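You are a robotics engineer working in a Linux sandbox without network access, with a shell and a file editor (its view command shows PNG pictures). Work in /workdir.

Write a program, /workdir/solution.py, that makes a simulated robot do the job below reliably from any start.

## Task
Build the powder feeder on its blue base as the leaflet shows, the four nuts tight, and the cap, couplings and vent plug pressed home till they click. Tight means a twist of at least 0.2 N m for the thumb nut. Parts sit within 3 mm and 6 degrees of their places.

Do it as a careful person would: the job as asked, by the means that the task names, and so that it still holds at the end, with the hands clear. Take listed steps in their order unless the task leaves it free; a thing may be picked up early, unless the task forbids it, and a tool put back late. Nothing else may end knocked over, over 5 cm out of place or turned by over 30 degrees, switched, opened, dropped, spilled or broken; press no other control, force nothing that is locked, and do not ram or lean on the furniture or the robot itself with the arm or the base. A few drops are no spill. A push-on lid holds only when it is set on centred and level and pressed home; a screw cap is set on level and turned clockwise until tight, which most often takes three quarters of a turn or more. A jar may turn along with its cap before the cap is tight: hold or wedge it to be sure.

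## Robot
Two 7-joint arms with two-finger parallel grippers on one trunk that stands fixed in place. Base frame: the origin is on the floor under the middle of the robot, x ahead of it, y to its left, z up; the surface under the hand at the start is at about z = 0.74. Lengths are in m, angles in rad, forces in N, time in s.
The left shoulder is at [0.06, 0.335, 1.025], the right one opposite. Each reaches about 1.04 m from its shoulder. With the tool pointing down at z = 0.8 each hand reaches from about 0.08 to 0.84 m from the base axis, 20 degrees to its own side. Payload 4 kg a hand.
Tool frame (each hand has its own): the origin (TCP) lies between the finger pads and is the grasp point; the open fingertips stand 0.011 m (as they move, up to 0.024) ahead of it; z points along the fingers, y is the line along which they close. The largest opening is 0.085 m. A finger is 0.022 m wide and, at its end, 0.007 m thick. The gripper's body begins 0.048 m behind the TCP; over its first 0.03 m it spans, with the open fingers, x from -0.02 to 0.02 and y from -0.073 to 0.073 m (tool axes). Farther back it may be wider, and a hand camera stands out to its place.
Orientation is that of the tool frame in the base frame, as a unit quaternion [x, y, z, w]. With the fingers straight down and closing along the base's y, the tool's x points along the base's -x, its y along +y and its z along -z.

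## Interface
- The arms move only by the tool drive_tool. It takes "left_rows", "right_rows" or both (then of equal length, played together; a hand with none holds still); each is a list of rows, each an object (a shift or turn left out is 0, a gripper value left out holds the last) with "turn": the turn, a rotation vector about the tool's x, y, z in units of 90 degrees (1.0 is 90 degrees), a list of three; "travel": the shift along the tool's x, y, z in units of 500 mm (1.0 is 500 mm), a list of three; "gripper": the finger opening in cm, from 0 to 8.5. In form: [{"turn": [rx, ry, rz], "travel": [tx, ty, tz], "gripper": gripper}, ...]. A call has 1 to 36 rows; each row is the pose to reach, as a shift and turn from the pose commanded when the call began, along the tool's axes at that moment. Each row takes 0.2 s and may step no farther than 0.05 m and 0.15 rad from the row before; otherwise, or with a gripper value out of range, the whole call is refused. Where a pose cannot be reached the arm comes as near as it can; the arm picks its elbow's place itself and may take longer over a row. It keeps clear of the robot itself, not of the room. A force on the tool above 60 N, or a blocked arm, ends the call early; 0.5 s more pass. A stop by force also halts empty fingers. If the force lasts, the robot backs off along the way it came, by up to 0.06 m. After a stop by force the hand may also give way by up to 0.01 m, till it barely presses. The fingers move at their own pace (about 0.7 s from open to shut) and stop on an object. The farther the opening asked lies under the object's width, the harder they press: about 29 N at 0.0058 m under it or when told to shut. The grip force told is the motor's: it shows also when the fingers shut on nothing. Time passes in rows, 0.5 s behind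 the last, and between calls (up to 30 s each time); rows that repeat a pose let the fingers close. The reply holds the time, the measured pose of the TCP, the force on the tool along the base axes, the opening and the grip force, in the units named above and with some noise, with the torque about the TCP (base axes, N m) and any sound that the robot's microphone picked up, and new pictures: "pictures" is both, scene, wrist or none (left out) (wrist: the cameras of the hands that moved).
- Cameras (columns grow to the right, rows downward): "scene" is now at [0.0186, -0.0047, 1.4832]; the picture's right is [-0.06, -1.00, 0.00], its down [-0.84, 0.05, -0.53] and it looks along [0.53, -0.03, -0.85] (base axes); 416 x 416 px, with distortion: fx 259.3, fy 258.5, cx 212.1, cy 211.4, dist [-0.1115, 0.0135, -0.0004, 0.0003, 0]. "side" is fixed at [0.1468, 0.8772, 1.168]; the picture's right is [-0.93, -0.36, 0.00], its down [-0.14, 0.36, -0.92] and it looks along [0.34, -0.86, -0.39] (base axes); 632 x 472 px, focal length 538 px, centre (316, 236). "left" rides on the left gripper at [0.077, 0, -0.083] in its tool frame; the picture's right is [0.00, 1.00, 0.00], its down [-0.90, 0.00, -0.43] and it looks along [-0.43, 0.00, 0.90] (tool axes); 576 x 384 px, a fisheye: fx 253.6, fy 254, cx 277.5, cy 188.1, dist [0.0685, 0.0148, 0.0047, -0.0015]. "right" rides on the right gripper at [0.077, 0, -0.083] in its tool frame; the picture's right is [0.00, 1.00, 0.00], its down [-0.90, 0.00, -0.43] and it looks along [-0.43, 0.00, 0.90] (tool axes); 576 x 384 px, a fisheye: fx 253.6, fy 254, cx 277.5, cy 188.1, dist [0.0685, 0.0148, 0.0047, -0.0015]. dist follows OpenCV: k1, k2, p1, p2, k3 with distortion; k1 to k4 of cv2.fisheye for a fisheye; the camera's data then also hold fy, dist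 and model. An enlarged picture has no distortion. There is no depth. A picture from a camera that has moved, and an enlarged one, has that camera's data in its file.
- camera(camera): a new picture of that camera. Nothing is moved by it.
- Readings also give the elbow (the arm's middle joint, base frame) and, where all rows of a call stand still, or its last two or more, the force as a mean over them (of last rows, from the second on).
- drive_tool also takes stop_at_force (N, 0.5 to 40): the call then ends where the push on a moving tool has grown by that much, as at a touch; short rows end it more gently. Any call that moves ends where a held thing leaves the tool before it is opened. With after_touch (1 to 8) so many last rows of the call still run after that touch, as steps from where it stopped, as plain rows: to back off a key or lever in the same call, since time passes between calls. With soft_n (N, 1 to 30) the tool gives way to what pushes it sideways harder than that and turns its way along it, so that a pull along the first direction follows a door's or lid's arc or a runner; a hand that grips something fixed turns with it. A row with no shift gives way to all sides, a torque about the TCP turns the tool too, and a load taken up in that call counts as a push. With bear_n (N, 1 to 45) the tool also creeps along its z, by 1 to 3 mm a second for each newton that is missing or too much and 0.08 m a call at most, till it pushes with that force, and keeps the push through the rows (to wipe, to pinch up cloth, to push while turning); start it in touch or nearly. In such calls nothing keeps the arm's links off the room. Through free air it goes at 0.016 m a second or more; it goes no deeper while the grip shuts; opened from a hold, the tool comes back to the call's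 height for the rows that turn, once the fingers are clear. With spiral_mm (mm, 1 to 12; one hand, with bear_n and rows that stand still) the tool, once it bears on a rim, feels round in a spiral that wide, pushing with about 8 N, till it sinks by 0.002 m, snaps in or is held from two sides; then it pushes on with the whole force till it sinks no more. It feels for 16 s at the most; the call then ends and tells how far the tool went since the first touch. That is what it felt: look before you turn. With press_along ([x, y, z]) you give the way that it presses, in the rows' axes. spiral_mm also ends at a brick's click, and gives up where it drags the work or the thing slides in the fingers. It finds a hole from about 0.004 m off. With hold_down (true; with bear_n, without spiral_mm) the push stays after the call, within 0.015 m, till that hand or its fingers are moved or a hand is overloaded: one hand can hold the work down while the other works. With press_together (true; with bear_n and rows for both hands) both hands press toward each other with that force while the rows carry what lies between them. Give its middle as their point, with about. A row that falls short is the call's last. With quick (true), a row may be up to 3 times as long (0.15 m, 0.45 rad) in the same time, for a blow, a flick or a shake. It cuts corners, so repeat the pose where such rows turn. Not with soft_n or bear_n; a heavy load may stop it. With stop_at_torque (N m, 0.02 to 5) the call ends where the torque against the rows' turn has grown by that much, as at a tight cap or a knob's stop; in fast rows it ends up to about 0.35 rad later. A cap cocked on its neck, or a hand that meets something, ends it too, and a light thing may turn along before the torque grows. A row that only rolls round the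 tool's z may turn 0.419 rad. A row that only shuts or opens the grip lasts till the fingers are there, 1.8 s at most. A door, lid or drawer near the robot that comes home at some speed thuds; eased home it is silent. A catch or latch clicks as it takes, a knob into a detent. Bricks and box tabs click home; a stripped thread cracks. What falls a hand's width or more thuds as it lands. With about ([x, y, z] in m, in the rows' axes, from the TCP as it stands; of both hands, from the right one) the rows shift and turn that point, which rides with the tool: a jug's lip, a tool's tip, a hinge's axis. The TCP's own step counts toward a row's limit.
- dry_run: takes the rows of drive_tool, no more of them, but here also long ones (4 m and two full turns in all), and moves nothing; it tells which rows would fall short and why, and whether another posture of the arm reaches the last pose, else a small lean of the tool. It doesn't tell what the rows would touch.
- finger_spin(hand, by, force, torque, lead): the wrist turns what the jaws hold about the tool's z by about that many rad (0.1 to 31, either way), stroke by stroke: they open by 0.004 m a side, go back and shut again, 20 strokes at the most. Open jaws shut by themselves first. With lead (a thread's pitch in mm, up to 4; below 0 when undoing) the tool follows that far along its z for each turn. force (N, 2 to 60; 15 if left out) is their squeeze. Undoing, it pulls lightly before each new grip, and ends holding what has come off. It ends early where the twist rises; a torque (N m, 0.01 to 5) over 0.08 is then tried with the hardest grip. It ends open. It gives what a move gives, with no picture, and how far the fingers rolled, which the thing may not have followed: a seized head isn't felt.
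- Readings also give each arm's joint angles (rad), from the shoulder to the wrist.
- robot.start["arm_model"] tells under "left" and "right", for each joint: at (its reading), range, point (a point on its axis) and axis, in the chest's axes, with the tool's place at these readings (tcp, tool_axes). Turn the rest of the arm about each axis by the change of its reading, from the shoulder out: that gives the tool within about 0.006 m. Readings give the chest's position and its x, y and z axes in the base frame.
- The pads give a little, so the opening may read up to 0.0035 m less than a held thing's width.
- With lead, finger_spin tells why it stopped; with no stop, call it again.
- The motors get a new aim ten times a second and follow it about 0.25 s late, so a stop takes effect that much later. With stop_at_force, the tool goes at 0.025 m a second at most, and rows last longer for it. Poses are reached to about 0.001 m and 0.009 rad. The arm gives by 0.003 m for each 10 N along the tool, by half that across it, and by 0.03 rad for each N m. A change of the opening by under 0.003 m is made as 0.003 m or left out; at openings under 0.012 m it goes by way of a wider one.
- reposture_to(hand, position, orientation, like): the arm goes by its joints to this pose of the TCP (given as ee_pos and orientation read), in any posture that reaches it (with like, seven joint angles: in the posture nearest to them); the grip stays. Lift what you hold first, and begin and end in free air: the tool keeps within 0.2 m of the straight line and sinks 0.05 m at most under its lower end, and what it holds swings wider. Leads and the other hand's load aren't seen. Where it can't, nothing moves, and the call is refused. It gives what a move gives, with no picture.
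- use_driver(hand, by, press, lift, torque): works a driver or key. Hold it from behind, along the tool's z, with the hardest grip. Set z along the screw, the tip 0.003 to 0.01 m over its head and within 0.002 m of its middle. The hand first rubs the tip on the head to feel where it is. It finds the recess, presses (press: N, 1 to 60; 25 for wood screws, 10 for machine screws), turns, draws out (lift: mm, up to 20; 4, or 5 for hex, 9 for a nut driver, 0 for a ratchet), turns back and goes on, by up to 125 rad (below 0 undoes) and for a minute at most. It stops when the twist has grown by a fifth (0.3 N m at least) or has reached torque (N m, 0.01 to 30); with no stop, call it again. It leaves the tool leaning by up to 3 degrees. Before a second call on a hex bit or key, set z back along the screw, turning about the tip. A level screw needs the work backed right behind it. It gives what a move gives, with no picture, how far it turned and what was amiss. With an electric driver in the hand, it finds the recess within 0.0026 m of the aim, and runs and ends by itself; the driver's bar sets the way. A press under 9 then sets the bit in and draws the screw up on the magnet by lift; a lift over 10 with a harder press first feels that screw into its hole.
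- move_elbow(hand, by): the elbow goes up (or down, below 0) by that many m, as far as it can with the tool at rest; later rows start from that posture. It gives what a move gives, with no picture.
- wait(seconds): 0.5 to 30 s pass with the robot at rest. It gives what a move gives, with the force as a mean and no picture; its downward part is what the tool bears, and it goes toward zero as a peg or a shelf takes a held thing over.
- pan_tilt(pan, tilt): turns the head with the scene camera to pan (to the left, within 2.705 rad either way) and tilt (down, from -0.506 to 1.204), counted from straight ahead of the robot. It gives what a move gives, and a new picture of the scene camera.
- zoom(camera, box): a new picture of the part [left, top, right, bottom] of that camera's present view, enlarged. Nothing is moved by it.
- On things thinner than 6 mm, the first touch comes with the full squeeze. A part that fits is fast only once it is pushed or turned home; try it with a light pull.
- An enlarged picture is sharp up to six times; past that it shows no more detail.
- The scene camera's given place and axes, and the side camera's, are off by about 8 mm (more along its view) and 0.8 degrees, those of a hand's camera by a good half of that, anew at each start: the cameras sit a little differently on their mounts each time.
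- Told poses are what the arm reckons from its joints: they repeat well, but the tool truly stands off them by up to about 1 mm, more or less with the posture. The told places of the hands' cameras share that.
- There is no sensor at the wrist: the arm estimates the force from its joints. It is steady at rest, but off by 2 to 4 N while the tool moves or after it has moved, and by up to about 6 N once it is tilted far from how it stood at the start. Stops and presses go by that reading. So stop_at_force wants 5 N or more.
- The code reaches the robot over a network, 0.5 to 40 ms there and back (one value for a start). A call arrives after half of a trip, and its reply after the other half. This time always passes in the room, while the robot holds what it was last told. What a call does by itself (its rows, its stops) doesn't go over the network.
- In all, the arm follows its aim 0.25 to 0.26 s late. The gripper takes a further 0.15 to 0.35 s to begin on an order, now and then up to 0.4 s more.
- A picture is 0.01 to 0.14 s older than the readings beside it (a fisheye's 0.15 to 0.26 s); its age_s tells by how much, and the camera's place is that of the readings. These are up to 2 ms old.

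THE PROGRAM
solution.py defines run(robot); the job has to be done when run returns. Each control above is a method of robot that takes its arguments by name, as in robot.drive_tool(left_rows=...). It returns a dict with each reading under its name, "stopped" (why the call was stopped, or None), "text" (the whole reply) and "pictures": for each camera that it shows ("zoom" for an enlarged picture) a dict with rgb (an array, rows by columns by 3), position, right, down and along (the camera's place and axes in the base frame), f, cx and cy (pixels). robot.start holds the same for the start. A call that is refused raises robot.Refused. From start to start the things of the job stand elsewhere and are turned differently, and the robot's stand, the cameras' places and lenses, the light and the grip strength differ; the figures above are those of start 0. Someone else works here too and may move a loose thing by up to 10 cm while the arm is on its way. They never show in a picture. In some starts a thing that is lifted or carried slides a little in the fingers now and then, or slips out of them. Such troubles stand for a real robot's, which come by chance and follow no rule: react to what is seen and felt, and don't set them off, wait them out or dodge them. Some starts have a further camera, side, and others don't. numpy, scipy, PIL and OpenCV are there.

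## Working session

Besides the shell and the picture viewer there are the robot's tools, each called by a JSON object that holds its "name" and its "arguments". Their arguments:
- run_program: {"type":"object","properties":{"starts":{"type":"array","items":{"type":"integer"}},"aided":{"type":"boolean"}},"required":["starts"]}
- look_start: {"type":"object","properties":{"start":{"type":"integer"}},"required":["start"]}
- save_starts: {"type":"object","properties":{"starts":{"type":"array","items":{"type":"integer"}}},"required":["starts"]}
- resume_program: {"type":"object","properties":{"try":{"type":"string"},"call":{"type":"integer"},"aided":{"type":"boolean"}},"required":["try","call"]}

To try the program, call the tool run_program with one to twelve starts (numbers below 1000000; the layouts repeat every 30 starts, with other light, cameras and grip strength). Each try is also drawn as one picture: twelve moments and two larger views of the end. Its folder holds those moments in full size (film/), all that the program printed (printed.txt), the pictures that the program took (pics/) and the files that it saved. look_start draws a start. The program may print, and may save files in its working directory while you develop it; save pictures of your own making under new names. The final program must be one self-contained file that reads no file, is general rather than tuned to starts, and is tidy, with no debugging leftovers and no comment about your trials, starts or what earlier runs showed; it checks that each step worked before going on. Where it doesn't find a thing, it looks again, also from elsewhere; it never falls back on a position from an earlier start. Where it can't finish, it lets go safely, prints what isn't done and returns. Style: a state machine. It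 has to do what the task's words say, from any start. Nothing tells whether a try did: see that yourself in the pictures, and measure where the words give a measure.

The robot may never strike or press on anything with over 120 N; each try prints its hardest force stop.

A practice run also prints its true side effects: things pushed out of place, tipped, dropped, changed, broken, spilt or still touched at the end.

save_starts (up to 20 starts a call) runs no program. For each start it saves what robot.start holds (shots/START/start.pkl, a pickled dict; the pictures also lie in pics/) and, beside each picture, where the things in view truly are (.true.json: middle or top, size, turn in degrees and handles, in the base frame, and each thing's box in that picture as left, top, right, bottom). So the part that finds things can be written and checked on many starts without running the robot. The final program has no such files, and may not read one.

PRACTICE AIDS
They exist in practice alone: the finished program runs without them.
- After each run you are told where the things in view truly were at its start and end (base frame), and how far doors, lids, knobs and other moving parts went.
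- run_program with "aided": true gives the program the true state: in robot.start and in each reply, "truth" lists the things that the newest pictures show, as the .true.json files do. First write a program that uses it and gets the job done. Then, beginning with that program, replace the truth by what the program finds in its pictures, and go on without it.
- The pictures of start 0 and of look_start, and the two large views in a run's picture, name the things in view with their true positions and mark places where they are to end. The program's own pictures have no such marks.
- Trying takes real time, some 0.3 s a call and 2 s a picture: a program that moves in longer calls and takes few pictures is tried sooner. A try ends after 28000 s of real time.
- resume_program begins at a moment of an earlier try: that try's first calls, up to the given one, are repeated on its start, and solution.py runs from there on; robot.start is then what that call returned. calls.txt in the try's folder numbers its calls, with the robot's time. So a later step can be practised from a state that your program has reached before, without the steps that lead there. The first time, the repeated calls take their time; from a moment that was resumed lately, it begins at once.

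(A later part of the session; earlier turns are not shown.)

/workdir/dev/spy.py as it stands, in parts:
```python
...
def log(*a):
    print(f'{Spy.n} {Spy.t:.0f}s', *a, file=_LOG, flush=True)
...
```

```bash
cd /workdir
cat > dev/lg.sh <<'E'
#!/bin/bash
# lg.sh run start pattern nlines [width]: condensed log
grep -A$4 -m1 -- "$3" /workdir/runs/$(printf %03d $1)_start$2/log.txt | grep -v "${NOT:- truth }" | grep -vE "${ALL:+NOMATCH}"'^[0-9]+ [0-9]+s   drive . n[0-9]+ +(\{.stop_at_force.: 10.0\} )?\[[^]]*\] F \[[^]]*\] w[0-9.]+ g[0-9]+ j \[[^]]*\] $' | grep -vE '^[0-9]+ [0-9]+s [A-Z]+ ' | sed -e "s/{'stop_at_force': 10.0}/sf/; s/the force on the tool changed by as much as was asked.*/FORCE/; s/ j \[[^]]*\]//; s/{'hand'[^}]*orientation[^}]*}//; s/  */ /g" | cut -c1-${5:-190}
E
NOT='truth thumb' dev/lg.sh 19 35 '>> sight tube' 260 170 | head -120
```

```text
774 1653s >> sight tube l SET c0.1 hc0.0 w50 | d640 t10 s0.00 room 25 | d609 t10 s0.00 room 25
777 1657s inspect sight tube sup 0.85 [685.64 622.24 737.63] z-axis[0. 0.] yaw 15.0 eye 194
780 1660s confirm sight tube sup 0.77 [685.61 622.25 737.68] z-axis[0. 0.] yaw 15.0 eye 206
782 1663s sink left -0.5 xy [-0.33 -0.17] rot [-0.03 -0.06 -0.11]
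785 1666s load [-0.1 -0.04 -0.2 ] [0.04 0.02 0.17]
786 1668s truth sight tube [686. 623. 802. 163. 0.]
787 1671s truth sight tube [563. 161. 946. 116. 0.]
789 1672s align funnel sup 0.87 [640.43 112.56 834.05] z-axis[0. 0.] yaw 43.2 eye 245
790 1674s truth sight tube [642. 112. 958. 116. 0.]
792 1675s measure_load sight tube sup 0.72 [640.71 112.39 927.86] z-axis[ 0.14 -0.08] yaw -31.9 eye 173
792 1675s measure_load sight tube sup 0.70 [640.54 112.49 928.06] z-axis[ 0.58 -0.35] yaw -32.0 eye 173
792 1675s load [-0.27 -0.01 -0.04] [-0.01 -0.32 0. ]
793 1675s confirm funnel sup 0.77 [640.36 112.56 834.27] z-axis[0. 0.] yaw 43.2 eye 263
794 1676s truth sight tube [641. 113. 951. 116. 0.]
795 1677s truth sight tube [642. 113. 947. 117. 0.]
796 1678s truth sight tube [640. 112. 946. 117. 0.]
797 1681s truth sight tube [642. 112. 910. 116. 1.]
797 1681s sink left -0.9 xy [-0.04 -0.2 ] rot [0.32 0.36 0.2 ]
801 1684s verify sight tube sup 0.86 [640.36 112.49 879.3 ] z-axis[-0.2 -0.3] yaw -31.8 eye 210
801 1684s >> sieve r PARK c7.0 hc1.1 w52 | d675 t55 s0.32 room 12 | d660 t-35 s0.00 room 21
805 1694s inspect sieve sup 0.37 [ 866.8 -272.02 760.39] z-axis[ 0.72 -0.76] yaw -51.0 eye 155
805 1694s inspect sieve sup 0.48 [ 864.35 -276.89 768.5 ] z-axis[-0.07 0.07] yaw -39.0 eye 145
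805 1694s >> sieve r SET c1.4 hc0.9 w52 | d670 t25 s0.26 room 25 | d635 t25 s0.00 room 25
808 1704s repos r n0 [ 772. -221.8 935.4] F [ 0. 0.6 -1.2] w66.4 g0 
811 1706s inspect sieve sup 0.84 [ 864.58 -277.25 739.38] z-axis[0. 0.] yaw -0.0 eye 174
814 1709s confirm sieve sup 0.86 [ 864.42 -277.13 739.76] z-axis[0. 0.] yaw -0.0 eye 161
816 1712s sink left -0.3 xy [-0.57 0.03] rot [0.09 0.07 0.14]
819 1714s load [-0.08 -0.04 -0.17] [-0.15 -0.01 -0.08]
820 1716s truth powder sieve [ 864. -277. 785. -32. 0.]
821 1719s truth powder sieve [565. 44. 962. 11. 0.]
823 1720s align sight tube sup 0.73 [641.4 112.67 880.35] z-axis[0. 0.] yaw -31.8 eye 217
824 1721s truth powder sieve [642. 113. 962. 11. 0.]
826 1722s measure_load sieve sup 0.84 [641.88 112.57 950.66] z-axis[0.29 0.09] yaw 43.2 eye 139
826 1722s measure_load sieve sup 0.85 [641.94 112.66 951.05] z-axis[ 0.18 -0.06] yaw 43.2 eye 138
826 1722s load [-0.02 0.08 -0.16] [ 0.02 -0.39 -0. ]
827 1722s confirm sight tube sup 0.80 [641.47 112.73 880.18] z-axis[0. 0.] yaw -31.8 eye 208
828 1724s truth powder sieve [642. 113. 954. 11. 1.]
829 1725s truth powder sieve [642. 113. 951. 11. 1.]
830 1726s truth powder sieve [641. 113. 949. 11. 1.]
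831 1727s truth powder sieve [641. 113. 937. 11. 0.]
831 1727s sink left 0.6 xy [-0.39 0.28] rot [-0.04 -0.27 0.07]
835 1731s verify sieve sup 0.86 [641.11 112.98 927.28] z-axis[0.14 0.02] yaw 43.2 eye 161
835 1731s >> lid r SET c0.5 hc0.1 w56 | d567 t18 s0.07 room 25 | d678 t18 s0.25 room 25
838 1737s inspect lid sup 0.70 [ 624.75 -283.62 740.46] z-axis[0. 0.] yaw 90.0 eye 173
838 1737s inspect lid sup 0.70 [ 624.75 -283.62 740.46] z-axis[0. 0.] yaw 90.0 eye 173
841 1740s confirm lid sup 0.69 [ 624.68 -283.53 740.26] z-axis[0. 0.] yaw 90.0 eye 158
843 1743s sink left 0.4 xy [0.02 0.29] rot [ 0. -0.27 -0. ]
846 1745s load [-0.19 -0.03 0.27] [-0.07 0.28 0.12]
847 1746s truth hopper lid [ 625. -284. 785. -126. 0.]
848 1749s truth hopper lid [ 568. 47. 986. -172. 0.]
850 1750s align sieve sup 0.83 [641.16 113.3 927.03] z-axis[0. 0.] yaw 43.2 eye 183
851 1752s truth hopper lid [ 641. 113. 971. -172. 0.]
853 1753s measure_load lid sup 0.72 [641.21 112.89 961.11] z-axis[-0.31 -0.35] yaw 43.2 eye 135
853 1753s measure_load lid sup 0.72 [641.27 112.94 961.14] z-axis[-0.45 -0.48] yaw 43.2 eye 135
853 1753s load [ 0.14 -0.01 0.03] [-0.01 0.51 -0. ]
854 1753s confirm sieve sup 0.59 [641.13 113.28 927.13] z-axis[0. 0.] yaw 43.2 eye 167
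855 1754s truth hopper lid [ 641. 113. 964. -172. 1.]
856 1755s truth hopper lid [ 641. 113. 962. -172. 1.]
857 1756s truth hopper lid [ 641. 113. 958. -172. 1.]
858 1757s truth hopper lid [ 641. 113. 949. -172. 0.]
858 1757s sink left 0.6 xy [-0.19 -0.29] rot [-0.02 0.49 0.07]
862 1761s verify lid sup 0.72 [641.08 113.15 939.71] z-axis[ 0.25 -0.55] yaw 43.2 eye 157
862 1761s >> vent plug r PARK c9.3 hc0.0 w18 | d588 t10 s0.14 room 5 | d529 t10 s0.15 room 25
863 1781s truth stirrer cone [642. 112. 878. -61. 0.]
863 1781s truth sight tube [641. 102. 910. 141. 41.]
863 1781s truth powder sieve [579. -60. 750. 34. 180.]
863 1781s truth hopper lid [ 571. -1312. 29. -87. 90.]
863 1781s drive r n12 [ 584.7 -139.4 823.9] F [ 1.4 -0.3 0.5] w32.4 g0 heard: thud, thud, thud, thud
864 1782s truth hopper lid [ 598. -1861. 28. 93. 90.]
865 1782s truth hopper lid [ 598. -1866. 28. 93. 90.]
865 1782s inspect vent plug sup 0.10 [614.5 -67.68 748.91] z-axis[-3.2 57.21] yaw -86.8 eye 162
865 1782s inspect vent plug sup 0.17 [609.42 -72.8 762.9 ] z-axis[-2.36 57.25] yaw -87.4 eye 148
865 1782s !!! SETBACK INSPECT vent plug the vent plug is not where it was
866 1784s truth hopper lid [ 641. -2689. 28. -87. 90.]
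867 1787s truth hopper lid [ 699. -3739. 28. -87. 90.]
868 1788s truth hopper lid [ 721. -4092. 28. -86. 90.]
869 1788s truth hopper lid [ 721. -4095. 28. -86. 90.]
870 1788s truth hopper lid [ 721. -4105. 28. -86. 90.]
871 1788s truth hopper lid [ 722. -4115. 28. -86. 90.]
872 1788s truth hopper lid [ 723. -4121. 28. -87. 90.]
873 1797s truth hopper lid [ 819. -5497. 28. -86. 90.]
893 1834s found vent plug 0.56 [613.2 71.7 853.88] lean 90 yaw 1
893 1834s >> vent plug l PARK c10.0 hc2.1 w24 | d667 t-25 s0.09 room 13 | d647 t-25 s0.00 room 25
896 1868s inspect vent plug sup 0.27 [597.26 77.06 853.9 ] z-axis[57.05 -5.29] yaw -5.5 eye 231
896 1868s inspect vent plug sup 0.25 [607.67 72.58 866.95] z-axis[57.25 -2.19] yaw 177.7 eye 218
896 1868s !!! SETBACK INSPECT vent plug the vent plug is not where it was
909 1883s found vent plug 0.52 [720.61 -30.84 772.6 ] lean 90 yaw -121
909 1883s >> vent plug r PARK rack c6.4 hc0.7 w18 | d593 t-30 s0.67 room 25 | d692 t60 s0.45 room 25
913 1902s inspect vent plug sup 0.37 [728.17 -24.83 772.43] z-axis[-10.82 -56.26] yaw -100.7 eye 168
913 1902s !!! SETBACK INSPECT vent plug the vent plug is not where it was
933 1935s found vent plug 0.53 [605.52 31.67 777.5 ] lean 90 yaw 179
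933 1935s >> vent plug l PARK c10.4 hc2.1 w23 | d664 t-10 s0.05 room 7 | d660 t-10 s0.00 room 19
936 1967s inspect vent plug sup 0.24 [622.25 31.24 777.45] z-axis[-57.22 3.01] yaw 176.6 eye 194
936 1967s inspect vent plug sup 0.22 [618.58 32.31 767.43] z-axis[-57.29 0.6 ] yaw 179.4 eye 204
936 1967s !!! SETBACK INSPECT vent plug the vent plug is not where it was
943 1972s found vent plug 0.56 [623.81 31.81 748.94] lean 90 yaw 178
943 1972s !!! SETBACK CHOOSE vent plug there is no grip for the part
944 2003s !!! SETBACK CHOOSE vent plug there is no grip for the part
945 2034s !!! SETBACK CHOOSE vent plug there is no grip for the part
946 2066s !!! SETBACK CHOOSE vent plug there is no grip for the part
947 2097s !!! SETBACK CHOOSE vent plug there is no grip for the part
```

```bash
cd /workdir; wc -l src/* dev/*.py; ls runs | tail -30
```

```text
   297 src/10_geometry.py
   125 src/20_models.py
    91 src/25_parts.py
   307 src/30_vision.py
   410 src/35_search.py
   240 src/40_arm.py
   337 src/50_planner.py
   549 src/60_job.py
     8 dev/build.py
    89 dev/devlib.py
   146 dev/exp1.py
    17 dev/exp1_run.py
    23 dev/exp2_run.py
    36 dev/exp3_run.py
    45 dev/exp4_run.py
    65 dev/hooks.py
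    54 dev/lib0.py
    12 dev/mont.py
    13 dev/ortho.py
    47 dev/spy.py
     7 dev/subsets.py
    25 dev/t_detect.py
    59 dev/t_plan.py
  3002 total
016_start22
016_start23
017_start1
017_start11
017_start12
017_start14
017_start17
017_start2
017_start21
017_start3
017_start4
017_start5
017_start6
017_start7
018_start2
018_start25
018_start3
018_start6
019_start31
019_start32
019_start33
019_start34
019_start35
019_start36
019_start37
019_start38
019_start41
019_start42
019_start44
019_start51
```

```bash
cd /workdir; cat src/10_geometry.py src/20_models.py
```

```text
"""Assembles the powder feeder on its blue base.

Lengths are in mm and poses are 4x4 matrices in the robot's base frame. Parts are
found and measured by fitting their edge models to pictures of the hand cameras.
"""
import enum
import functools
import itertools
import math
from dataclasses import dataclass, field, replace

import cv2
import numpy as np
from scipy import ndimage
from scipy.spatial.transform import Rotation

# ---------------------------------------------------------------------------
# Geometry
# ---------------------------------------------------------------------------

X, Y, Z = np.eye(3)
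DEG = math.pi / 180


def unit(v):
    v = np.asarray(v, float)
    return v / (np.linalg.norm(v, axis=-1, keepdims=True) + 1e-12)


def dot(a, b):
    return np.sum(a * b, axis=-1)


def frame(position=(0, 0, 0), axes=None):
    pose = np.eye(4)
    pose[:3, 3] = position
    if axes is not None:
        pose[:3, :3] = axes
    return pose


def shift(x=0.0, y=0.0, z=0.0):
    return frame((x, y, z))


def turn(vector):
    return frame(axes=cv2.Rodrigues(np.asarray(vector, float))[0])


def turn_z(angle):
    return turn(Z * angle)


def turn_y(angle):
    return turn(Y * angle)


def rotvec(pose):
    return Rotation.from_matrix(pose[:3, :3]).as_rotvec()


def inverse(pose):
    back = pose[:3, :3].T
    return frame(-back @ pose[:3, 3], back)


def apply(pose, points):
    return np.asarray(points, float) @ pose[:3, :3].T + pose[:3, 3]


def place(pose):
    return pose[:3, 3].copy()


def heading(pose):
    return math.atan2(pose[1, 0], pose[0, 0])


def bearing(angle):
    return np.array([math.cos(angle), math.sin(angle), 0.0])


def wrap(angle, period=2 * math.pi):
    return (angle + period / 2) % period - period / 2


def angle_between(a, b):
    return math.acos(float(np.clip(unit(a) @ unit(b), -1, 1)))


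def swing(a, b):
    """The shortest turn that takes direction a to direction b."""
    return turn(unit(np.cross(a, b)) * angle_between(a, b))


def level(position, yaw=0.0):
    return frame(position) @ turn_z(yaw)


def raised(pose, height):
    return shift(z=height) @ pose


def apart(a, b):
    """How far two poses differ; a turn counts as 100 mm to the radian."""
    change = inverse(a) @ b
    return np.linalg.norm(place(change)) + 100 * np.linalg.norm(rotvec(change))


# ---------------------------------------------------------------------------
# Solids and their edges
# ---------------------------------------------------------------------------


def circle(centre, radius, step, fewest=24):
    count = int(np.clip(2 * math.pi * radius / step, fewest, 200))
    a = (np.arange(count) + 0.5) * 2 * math.pi / count
    cos, sin, zero = np.cos(a), np.sin(a), np.zeros(count)
    return centre + radius * np.stack([cos, sin, zero], 1), np.stack([-sin, cos, zero], 1)


def segment(a, b, step):
    length = np.linalg.norm(b - a)
    count = int(np.clip(length / step, 1, 60))
    t = (np.arange(count)[:, None] + 0.75) / (count + 0.5)
    return a + t * (b - a), np.tile((b - a) / length, (count, 1))


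class Lathe:
    """A solid of revolution. Its (radius, height) profile runs upward on the outside."""

    def __init__(self, profile, paint, at=(0, 0, 0), axes=None, clear=False):
        self.profile = np.array(profile, float)
        self.paint, self.clear = paint, clear
        self.pose = frame(at, axes)
        self.back = inverse(self.pose)
        self.faces = [(a, b) for a, b in zip(self.profile, np.roll(self.profile, -1, 0))
                      if a[0] > 0 or b[0] > 0]

    def edges(self, eye, step):
        eye = apply(self.back, eye)
        found = [circle(Z * z, r, step) for r, z in self.profile if r > 0]
        for (r0, z0), (r1, z1) in self.faces:
            if z1 - z0 < 2:
                continue
            cos = (r0 + (r1 - r0) / (z1 - z0) * (eye[2] - z0)) / (math.hypot(*eye[:2]) + 1e-9)
            if abs(cos) < 0.97:
                for side in (-1, 1):
                    out = bearing(math.atan2(eye[1], eye[0]) + side * math.acos(cos))
                    found.append(segment((r0 + 0.02) * out + z0 * Z, (r1 + 0.02) * out + z1 * Z, step))
        return [(apply(self.pose, p), t @ self.pose[:3, :3].T) for p, t in found]

    def surface(self, step):
        rings = [circle(Z * z, r, step, fewest=3)[0] for a, b in self.faces
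                 for r, z in np.linspace(a, b, math.ceil(np.linalg.norm(b - a) / step), endpoint=False)]
        return apply(self.pose, np.vstack(rings))

    def hit(self, eye, rays):
        """How many ray lengths from the eye each ray first meets the solid."""
        eye, rays = apply(self.back, eye), rays @ self.back[:3, :3].T
        first = np.full(len(rays), np.inf)
        flat = rays[:, 0] ** 2 + rays[:, 1] ** 2
        mixed = rays[:, :2] @ eye[:2]
        off = eye[:2] @ eye[:2]
        with np.errstate(all="ignore"):
            for (r0, z0), (r1, z1) in self.faces:
                if z0 == z1:
                    t = (z0 - eye[2]) / rays[:, 2]
                    square = off + 2 * t * mixed + t * t * flat
                    inside = (square >= min(r0, r1) ** 2) & (square <= max(r0, r1) ** 2)
                    first = np.where(inside & (t > 0) & (t < first), t, first)
                    continue
                slope = (r1 - r0) / (z1 - z0)
                r, growth = r0 + slope * (eye[2] - z0), slope * rays[:, 2]
                a, b = flat - growth ** 2, mixed - r * growth
                root = np.sqrt(b * b - a * (off - r * r))
                for t in ((-b - root) / a, (-b + root) / a):
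                    z = eye[2] + t * rays[:, 2]
                    inside = (z >= min(z0, z1)) & (z <= max(z0, z1))
                    first = np.where(inside & (t > 0) & (t < first), t, first)
        return first

    def distance(self, points):
        """Distance of points from the solid, below 0 inside it."""
        p = apply(self.back, points)
        q = np.stack([np.hypot(p[:, 0], p[:, 1]), p[:, 2]], 1)
        nearest = np.full(len(q), np.inf)
        inside = np.zeros(len(q), bool)
        for a, b in self.faces:
            t = np.clip((q - a) @ (b - a) / ((b - a) @ (b - a)), 0, 1)
            nearest = np.minimum(nearest, np.linalg.norm(q - a - t[:, None] * (b - a), axis=1))
            if a[1] != b[1]:
                r = a[0] + (q[:, 1] - a[1]) * (b[0] - a[0]) / (b[1] - a[1])
                inside ^= ((a[1] > q[:, 1]) != (b[1] > q[:, 1])) & (q[:, 0] < r)
        return np.where(inside, -nearest, nearest)


class Block:
    """A box with x, y and z ranges; its edges are rounded by the given radius."""

    clear = False

    def __init__(self, x, y, z, paint, rounding=0.0):
        self.low, self.high = np.array([x, y, z], float).T
        self.paint, self.rounding = paint, rounding

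    def edges(self, eye, step):
        found = []
        for along in range(3):
            i, j = (along + 1) % 3, (along + 2) % 3
            for si, sj in itertools.product((-1, 1), repeat=2):
                a = self.low + self.rounding
                a[i] = (self.high if si > 0 else self.low)[i] - si * self.rounding
                a[j] = (self.high if sj > 0 else self.low)[j] - sj * self.rounding
                toward = np.array([si * (eye - a)[i], sj * (eye - a)[j]])
                if toward.max() <= 0:
                    continue
                normal = unit([1, 1] if toward.min() > 0 else np.abs(toward[::-1]))
                a[i] += si * normal[0] * self.rounding
                a[j] += sj * normal[1] * self.rounding
                b = a.copy()
                b[along] = self.high[along] - self.rounding
                found.append(segment(a, b, step))
        return found

    def surface(self, step):
        ticks = [np.linspace(a, b, math.ceil((b - a) / step) + 1) for a, b in zip(self.low, self.high)]
        points = np.stack(np.meshgrid(*ticks), -1).reshape(-1, 3)
        return points[self.distance(points) > -0.01]

    def hit(self, eye, rays):
        with np.errstate(all="ignore"):
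            a = (self.low + self.rounding - eye) / rays
            b = (self.high - self.rounding - eye) / rays
        enter, leave = np.minimum(a, b).max(1), np.maximum(a, b).min(1)
        return np.where((enter < leave) & (enter > 0), enter, np.inf)

    def distance(self, points):
        out = np.maximum(self.low - points, points - self.high)
        return np.linalg.norm(np.maximum(out, 0), axis=1) + np.minimum(out.max(1), 0)


class Model:
    """A rigid thing: solids, and the circles (x, y, z, r) and rectangles on their tops."""

    def __init__(self, solids, circles=(), slots=()):
        self.solids, self.circles, self.slots = solids, circles, slots
        self.corners = np.vstack([p for s in solids for side in (-1, 1)
                                  for p, _ in s.edges(side * np.full(3, 1e4), 2.0)])
        self.low, self.high = self.corners.min(0), self.corners.max(0)
        self.middle = (self.low + self.high) / 2
        self.radius = np.linalg.norm(self.corners - self.middle, axis=1).max()

    def skin(self):
        """Points all over the surface, and the paint at each."""
        step = np.clip(self.radius / 10, 2.5, 6)
        patches = [solid.surface(step) for solid in self.solids]
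        paints = np.repeat([solid.paint for solid in self.solids], [len(patch) for patch in patches])
        return np.vstack(patches), paints

    def edges(self, eye, step):
        """Points on the edges, their directions and the number of the edge of each."""
        found = [edge for solid in self.solids for edge in solid.edges(eye, step)]
        found += [circle(np.array(c[:3], float), c[3], step) for c in self.circles]
        for x, y, z, width, length in self.slots:
            corners = np.array([x, y, z]) + np.array(
                [[-1, -1, 0], [1, -1, 0], [1, 1, 0], [-1, 1, 0]]) * [width / 2, length / 2, 0]
            found += [segment(a, b, step) for a, b in zip(corners, np.roll(corners, -1, 0))]
        numbers = np.concatenate([np.full(len(p), k) for k, (p, _) in enumerate(found)])
        return np.vstack([p for p, _ in found]), np.vstack([t for _, t in found]), numbers

    def hit(self, eye, rays):
        first = np.full(len(rays), np.inf)
        for solid in self.solids:
            if not solid.clear:
                first = np.minimum(first, solid.hit(eye, rays))
        return first

    def distance(self, points):
        return np.min([solid.distance(points) for solid in self.solids], axis=0)


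def hidden(eye, points, things):
    """Which points the things, (model, pose) pairs, hide from the eye."""
    rays = points - eye
    length = np.linalg.norm(rays, axis=1)
    covered = np.zeros(len(points), bool)
    for model, pose in things:
        to_middle = apply(pose, model.middle) - eye
        along = rays @ to_middle / length
        near = ~covered & (to_middle @ to_middle - along ** 2 < model.radius ** 2)
        if near.any():
            back = inverse(pose)
            first = model.hit(apply(back, eye), rays[near] @ back[:3, :3].T)
            covered[near] = (1 - first) * length[near] > 0.25
    return covered


# ---------------------------------------------------------------------------
# The feeder, its parts and the hand
# ---------------------------------------------------------------------------

TABLE_Z = 740.0
CORNERS = [(-54, -54), (54, 54), (54, -54), (-54, 54)]
STUD_TOP = 107.0


def lathe(paint, *profile, **options):
    return Model([Lathe(profile, paint, **options)])


CONNECTOR = lathe("black", (0, 70), (12.8, 70), (12.8, 106.3), (0, 106.3),
                  at=(0, 0, 15.7), axes=turn_y(90 * DEG)[:3, :3])
BASE = Model([
    Block((-72, 72), (-72, 72), (0, 30), "blue", rounding=3.0),
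    Lathe([(0, 30), (52, 30), (52, 33), (50, 35), (0, 35)], "metal"),
    Lathe([(0, 35), (7, 35), (7, 43), (0, 43)], "metal"),
    Block((-4.8, 4.8), (-4.8, 4.8), (43, 61.6), "metal"),
    Lathe([(0, 63), (3, 63), (3, 71.5), (2, 73), (0, 73)], "metal"),
    *CONNECTOR.solids,
    *[Lathe([(0, 30), (3.95, 30), (3.95, 106), (3, STUD_TOP), (0, STUD_TOP)], "metal", at=(x, y, 0))
      for x, y in CORNERS]])

RACK_TOP = 23.5
RACK = Model([Block((-55, 55), (-115, 115), (0, RACK_TOP), "slate")],
             circles=[(-32, -68, RACK_TOP, 4.3), (-32, -14, RACK_TOP, 4.3), (-32, 40, RACK_TOP, 4.3),
                      (22, 78, RACK_TOP, 12.4), (22, 14, RACK_TOP, 5.6)],
             slots=[(22, -38, RACK_TOP, 22, 16), (22, -92, RACK_TOP, 22, 16)])

LEAFLET_WIDTH, LEAFLET_LEAN = 415.0, 35 * DEG
LEAFLET = Model([Block((0, 120), (-LEAFLET_WIDTH / 2, LEAFLET_WIDTH / 2), (0, 297), "white")])

GLIDE_RING = lathe("white", (7.5, 0), (22, 0), (22, 9.3), (21.3, 10), (8.2, 10), (7.5, 9.3))
DISC = Model([Lathe([(0, 0), (46, 0), (46, 6), (13.5, 6), (13.5, 18.3), (12.8, 19), (0, 19)], "metal")],
             circles=[(0, 0, 6, 33), (0, 0, 6, 39)], slots=[(0, 0, 19, 10.5, 10.5)])
CAP = lathe("red", (3, 0), (9, 0), (9, 12.9), (7.5, 14.4), (0, 14.4), (0, 10), (3, 10))
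CHAMBER_RING = lathe("clear", (52.6, 0), (57.5, 0), (57.5, 52), (52.6, 52), clear=True)
COVER = Model([Block((-68, 68), (-68, 68), (0, 10), "metal"),
               Lathe([(12.4, 9.9), (20, 9.9), (20, 31.5), (19.5, 32), (13.9, 32), (12.4, 30.5)], "metal",
                     at=(0, 30, 0))],
              circles=[(x, y, 10, 4.6) for x, y in CORNERS]
              + [(x, -44, 10, r) for x in (-17, 17) for r in (4.3, 5.45, 10.8)],
              slots=[(x, -4, 10, 15.9, 21.9) for x in (-36, 36)])
NUT = lathe("brass", (4.3, 0), (8, 0), (8, 3), (13.8, 3), (13.8, 15), (4.3, 15))
FUNNEL = lathe("metal", (5.6, 0), (11, 0), (12, 1), (12, 19), (19, 19), (19, 23), (29, 42), (29, 56),
               (26.4, 56), (25.4, 55), (25.4, 46), (20.9, 46), (5.6, 17.5))
STIRRER = lathe("brass", (0, 0), (4.2, 0), (5.2, 1), (5.2, 16), (13, 28), (6, 36), (6, 72), (5, 73), (0, 73))
SIGHT_TUBE = lathe("clear", (21, 0), (25, 0), (25, 56), (21, 56), clear=True)
SIEVE = lathe("orange", (0, 0), (19.5, 0), (20.5, 1), (20.5, 10), (26, 10), (26, 19.5), (25.5, 20),
              (18, 20), (17, 19), (17, 2), (0, 2))
LID = lathe("blue", (4.3, 0), (15.5, 0), (16.5, 1), (16.5, 8), (27.8, 8), (27.8, 19.2), (27, 20),
            (5.3, 20), (4.3, 19))
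VENT_PLUG = lathe("black", (0, 0), (2.7, 0), (3.9, 1.8), (3.9, 9), (9, 9), (9, 20), (6, 23), (0, 23))


def shoe(paint):
    return Model([Block((-7.5, 7.5), (-10.5, 10.5), (0, 43), paint, rounding=0.8),
                  Block((-11, 11), (-14, 14), (41, 55), paint, rounding=1.2)])


def coupling(paint):
    return Model([Lathe([(0, 0), (2.8, 0), (3.9, 1.5), (3.9, 9), (0, 9)], "brass"),
                  Lathe([(0, 9), (8, 9), (8, 23.1), (7, 24.1), (6, 24.1), (6, 27.1), (7.45, 27.1),
                         (7.45, 30.1), (0, 30.1)], paint)])


PAD_LENGTH, PAD_WIDTH, PAD_THICKNESS, PAD_CORNER = 37.0, 22.0, 6.65, 4.5
WIDEST = 85.0
WRIST_BEHIND = 309.5


def fingertip(opening):
    """How far the fingertips stand ahead of the tool's origin."""
    return math.sqrt(57.15 ** 2 - (opening / 2 - 5.8) ** 2) - 32.8


@functools.lru_cache(maxsize=64)
def hand_model(opening):
    """The hand and wrist in the tool's frame; the first six solids are the fingers."""
    tip, half = fingertip(opening), opening / 2

    def pair(width, inner, outer, back, front):
        return [Block((-width / 2, width / 2), sorted((side * (half + inner), side * (half + outer))),
                      (tip - back, tip - front), "black") for side in (-1, 1)]

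    return Model([*pair(PAD_WIDTH, 0, PAD_THICKNESS, PAD_LENGTH, 0),
                  *pair(16, PAD_THICKNESS, 13.5, 40, 6),
                  *pair(36, 0.5, 31, 60, 38),
                  Block((-20, 20), (-73, 73), (-95, min(tip - 54, -44)), "black"),
                  Block((63, 99), (-16, 16), (-114, -79), "black"),
                  Block((36, 70), (-8, 8), (-124, -100), "black"),
                  Block((-56, -30), (-20, 20), (-118, -78), "black"),
                  Block((30, 76), (-48, 48), (-162, -136), "white"),
                  Lathe([(0, -WRIST_BEHIND - 45), (50, -WRIST_BEHIND - 45), (50, -230), (39, -190),
                         (39, -92), (0, -92)], "white")])


def finger_shadow(opening):
    """What the fingers hide from the hand's camera."""
    return Model(hand_model(round(opening, 1)).solids[:6])


class PadEdges:
    """The edges of the two pads that the hand's camera sees best."""

    clear = True

    def __init__(self, opening):
        tip, x = fingertip(opening), PAD_WIDTH / 2
        back, front = tip - PAD_LENGTH, tip - PAD_CORNER - 0.5
        self.lines = []
        for side in (-1, 1):
            inner, outer = side * opening / 2, side * (opening / 2 + PAD_THICKNESS)
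            self.lines += [((x, inner, back), (x, inner, front)), ((x, outer, back), (x, outer, front)),
                           ((x, inner, back), (x, outer, back)),
                           ((x - 1.1, inner, tip - 1.4), (x - 1.1, outer, tip - 1.4)),
                           ((-x, inner, back + 12), (-x, inner, front)),
                           ((5 - x, inner, tip), (x - 5, inner, tip))]

    def edges(self, eye, step):
        return [segment(np.array(a), np.array(b), step) for a, b in self.lines]
```

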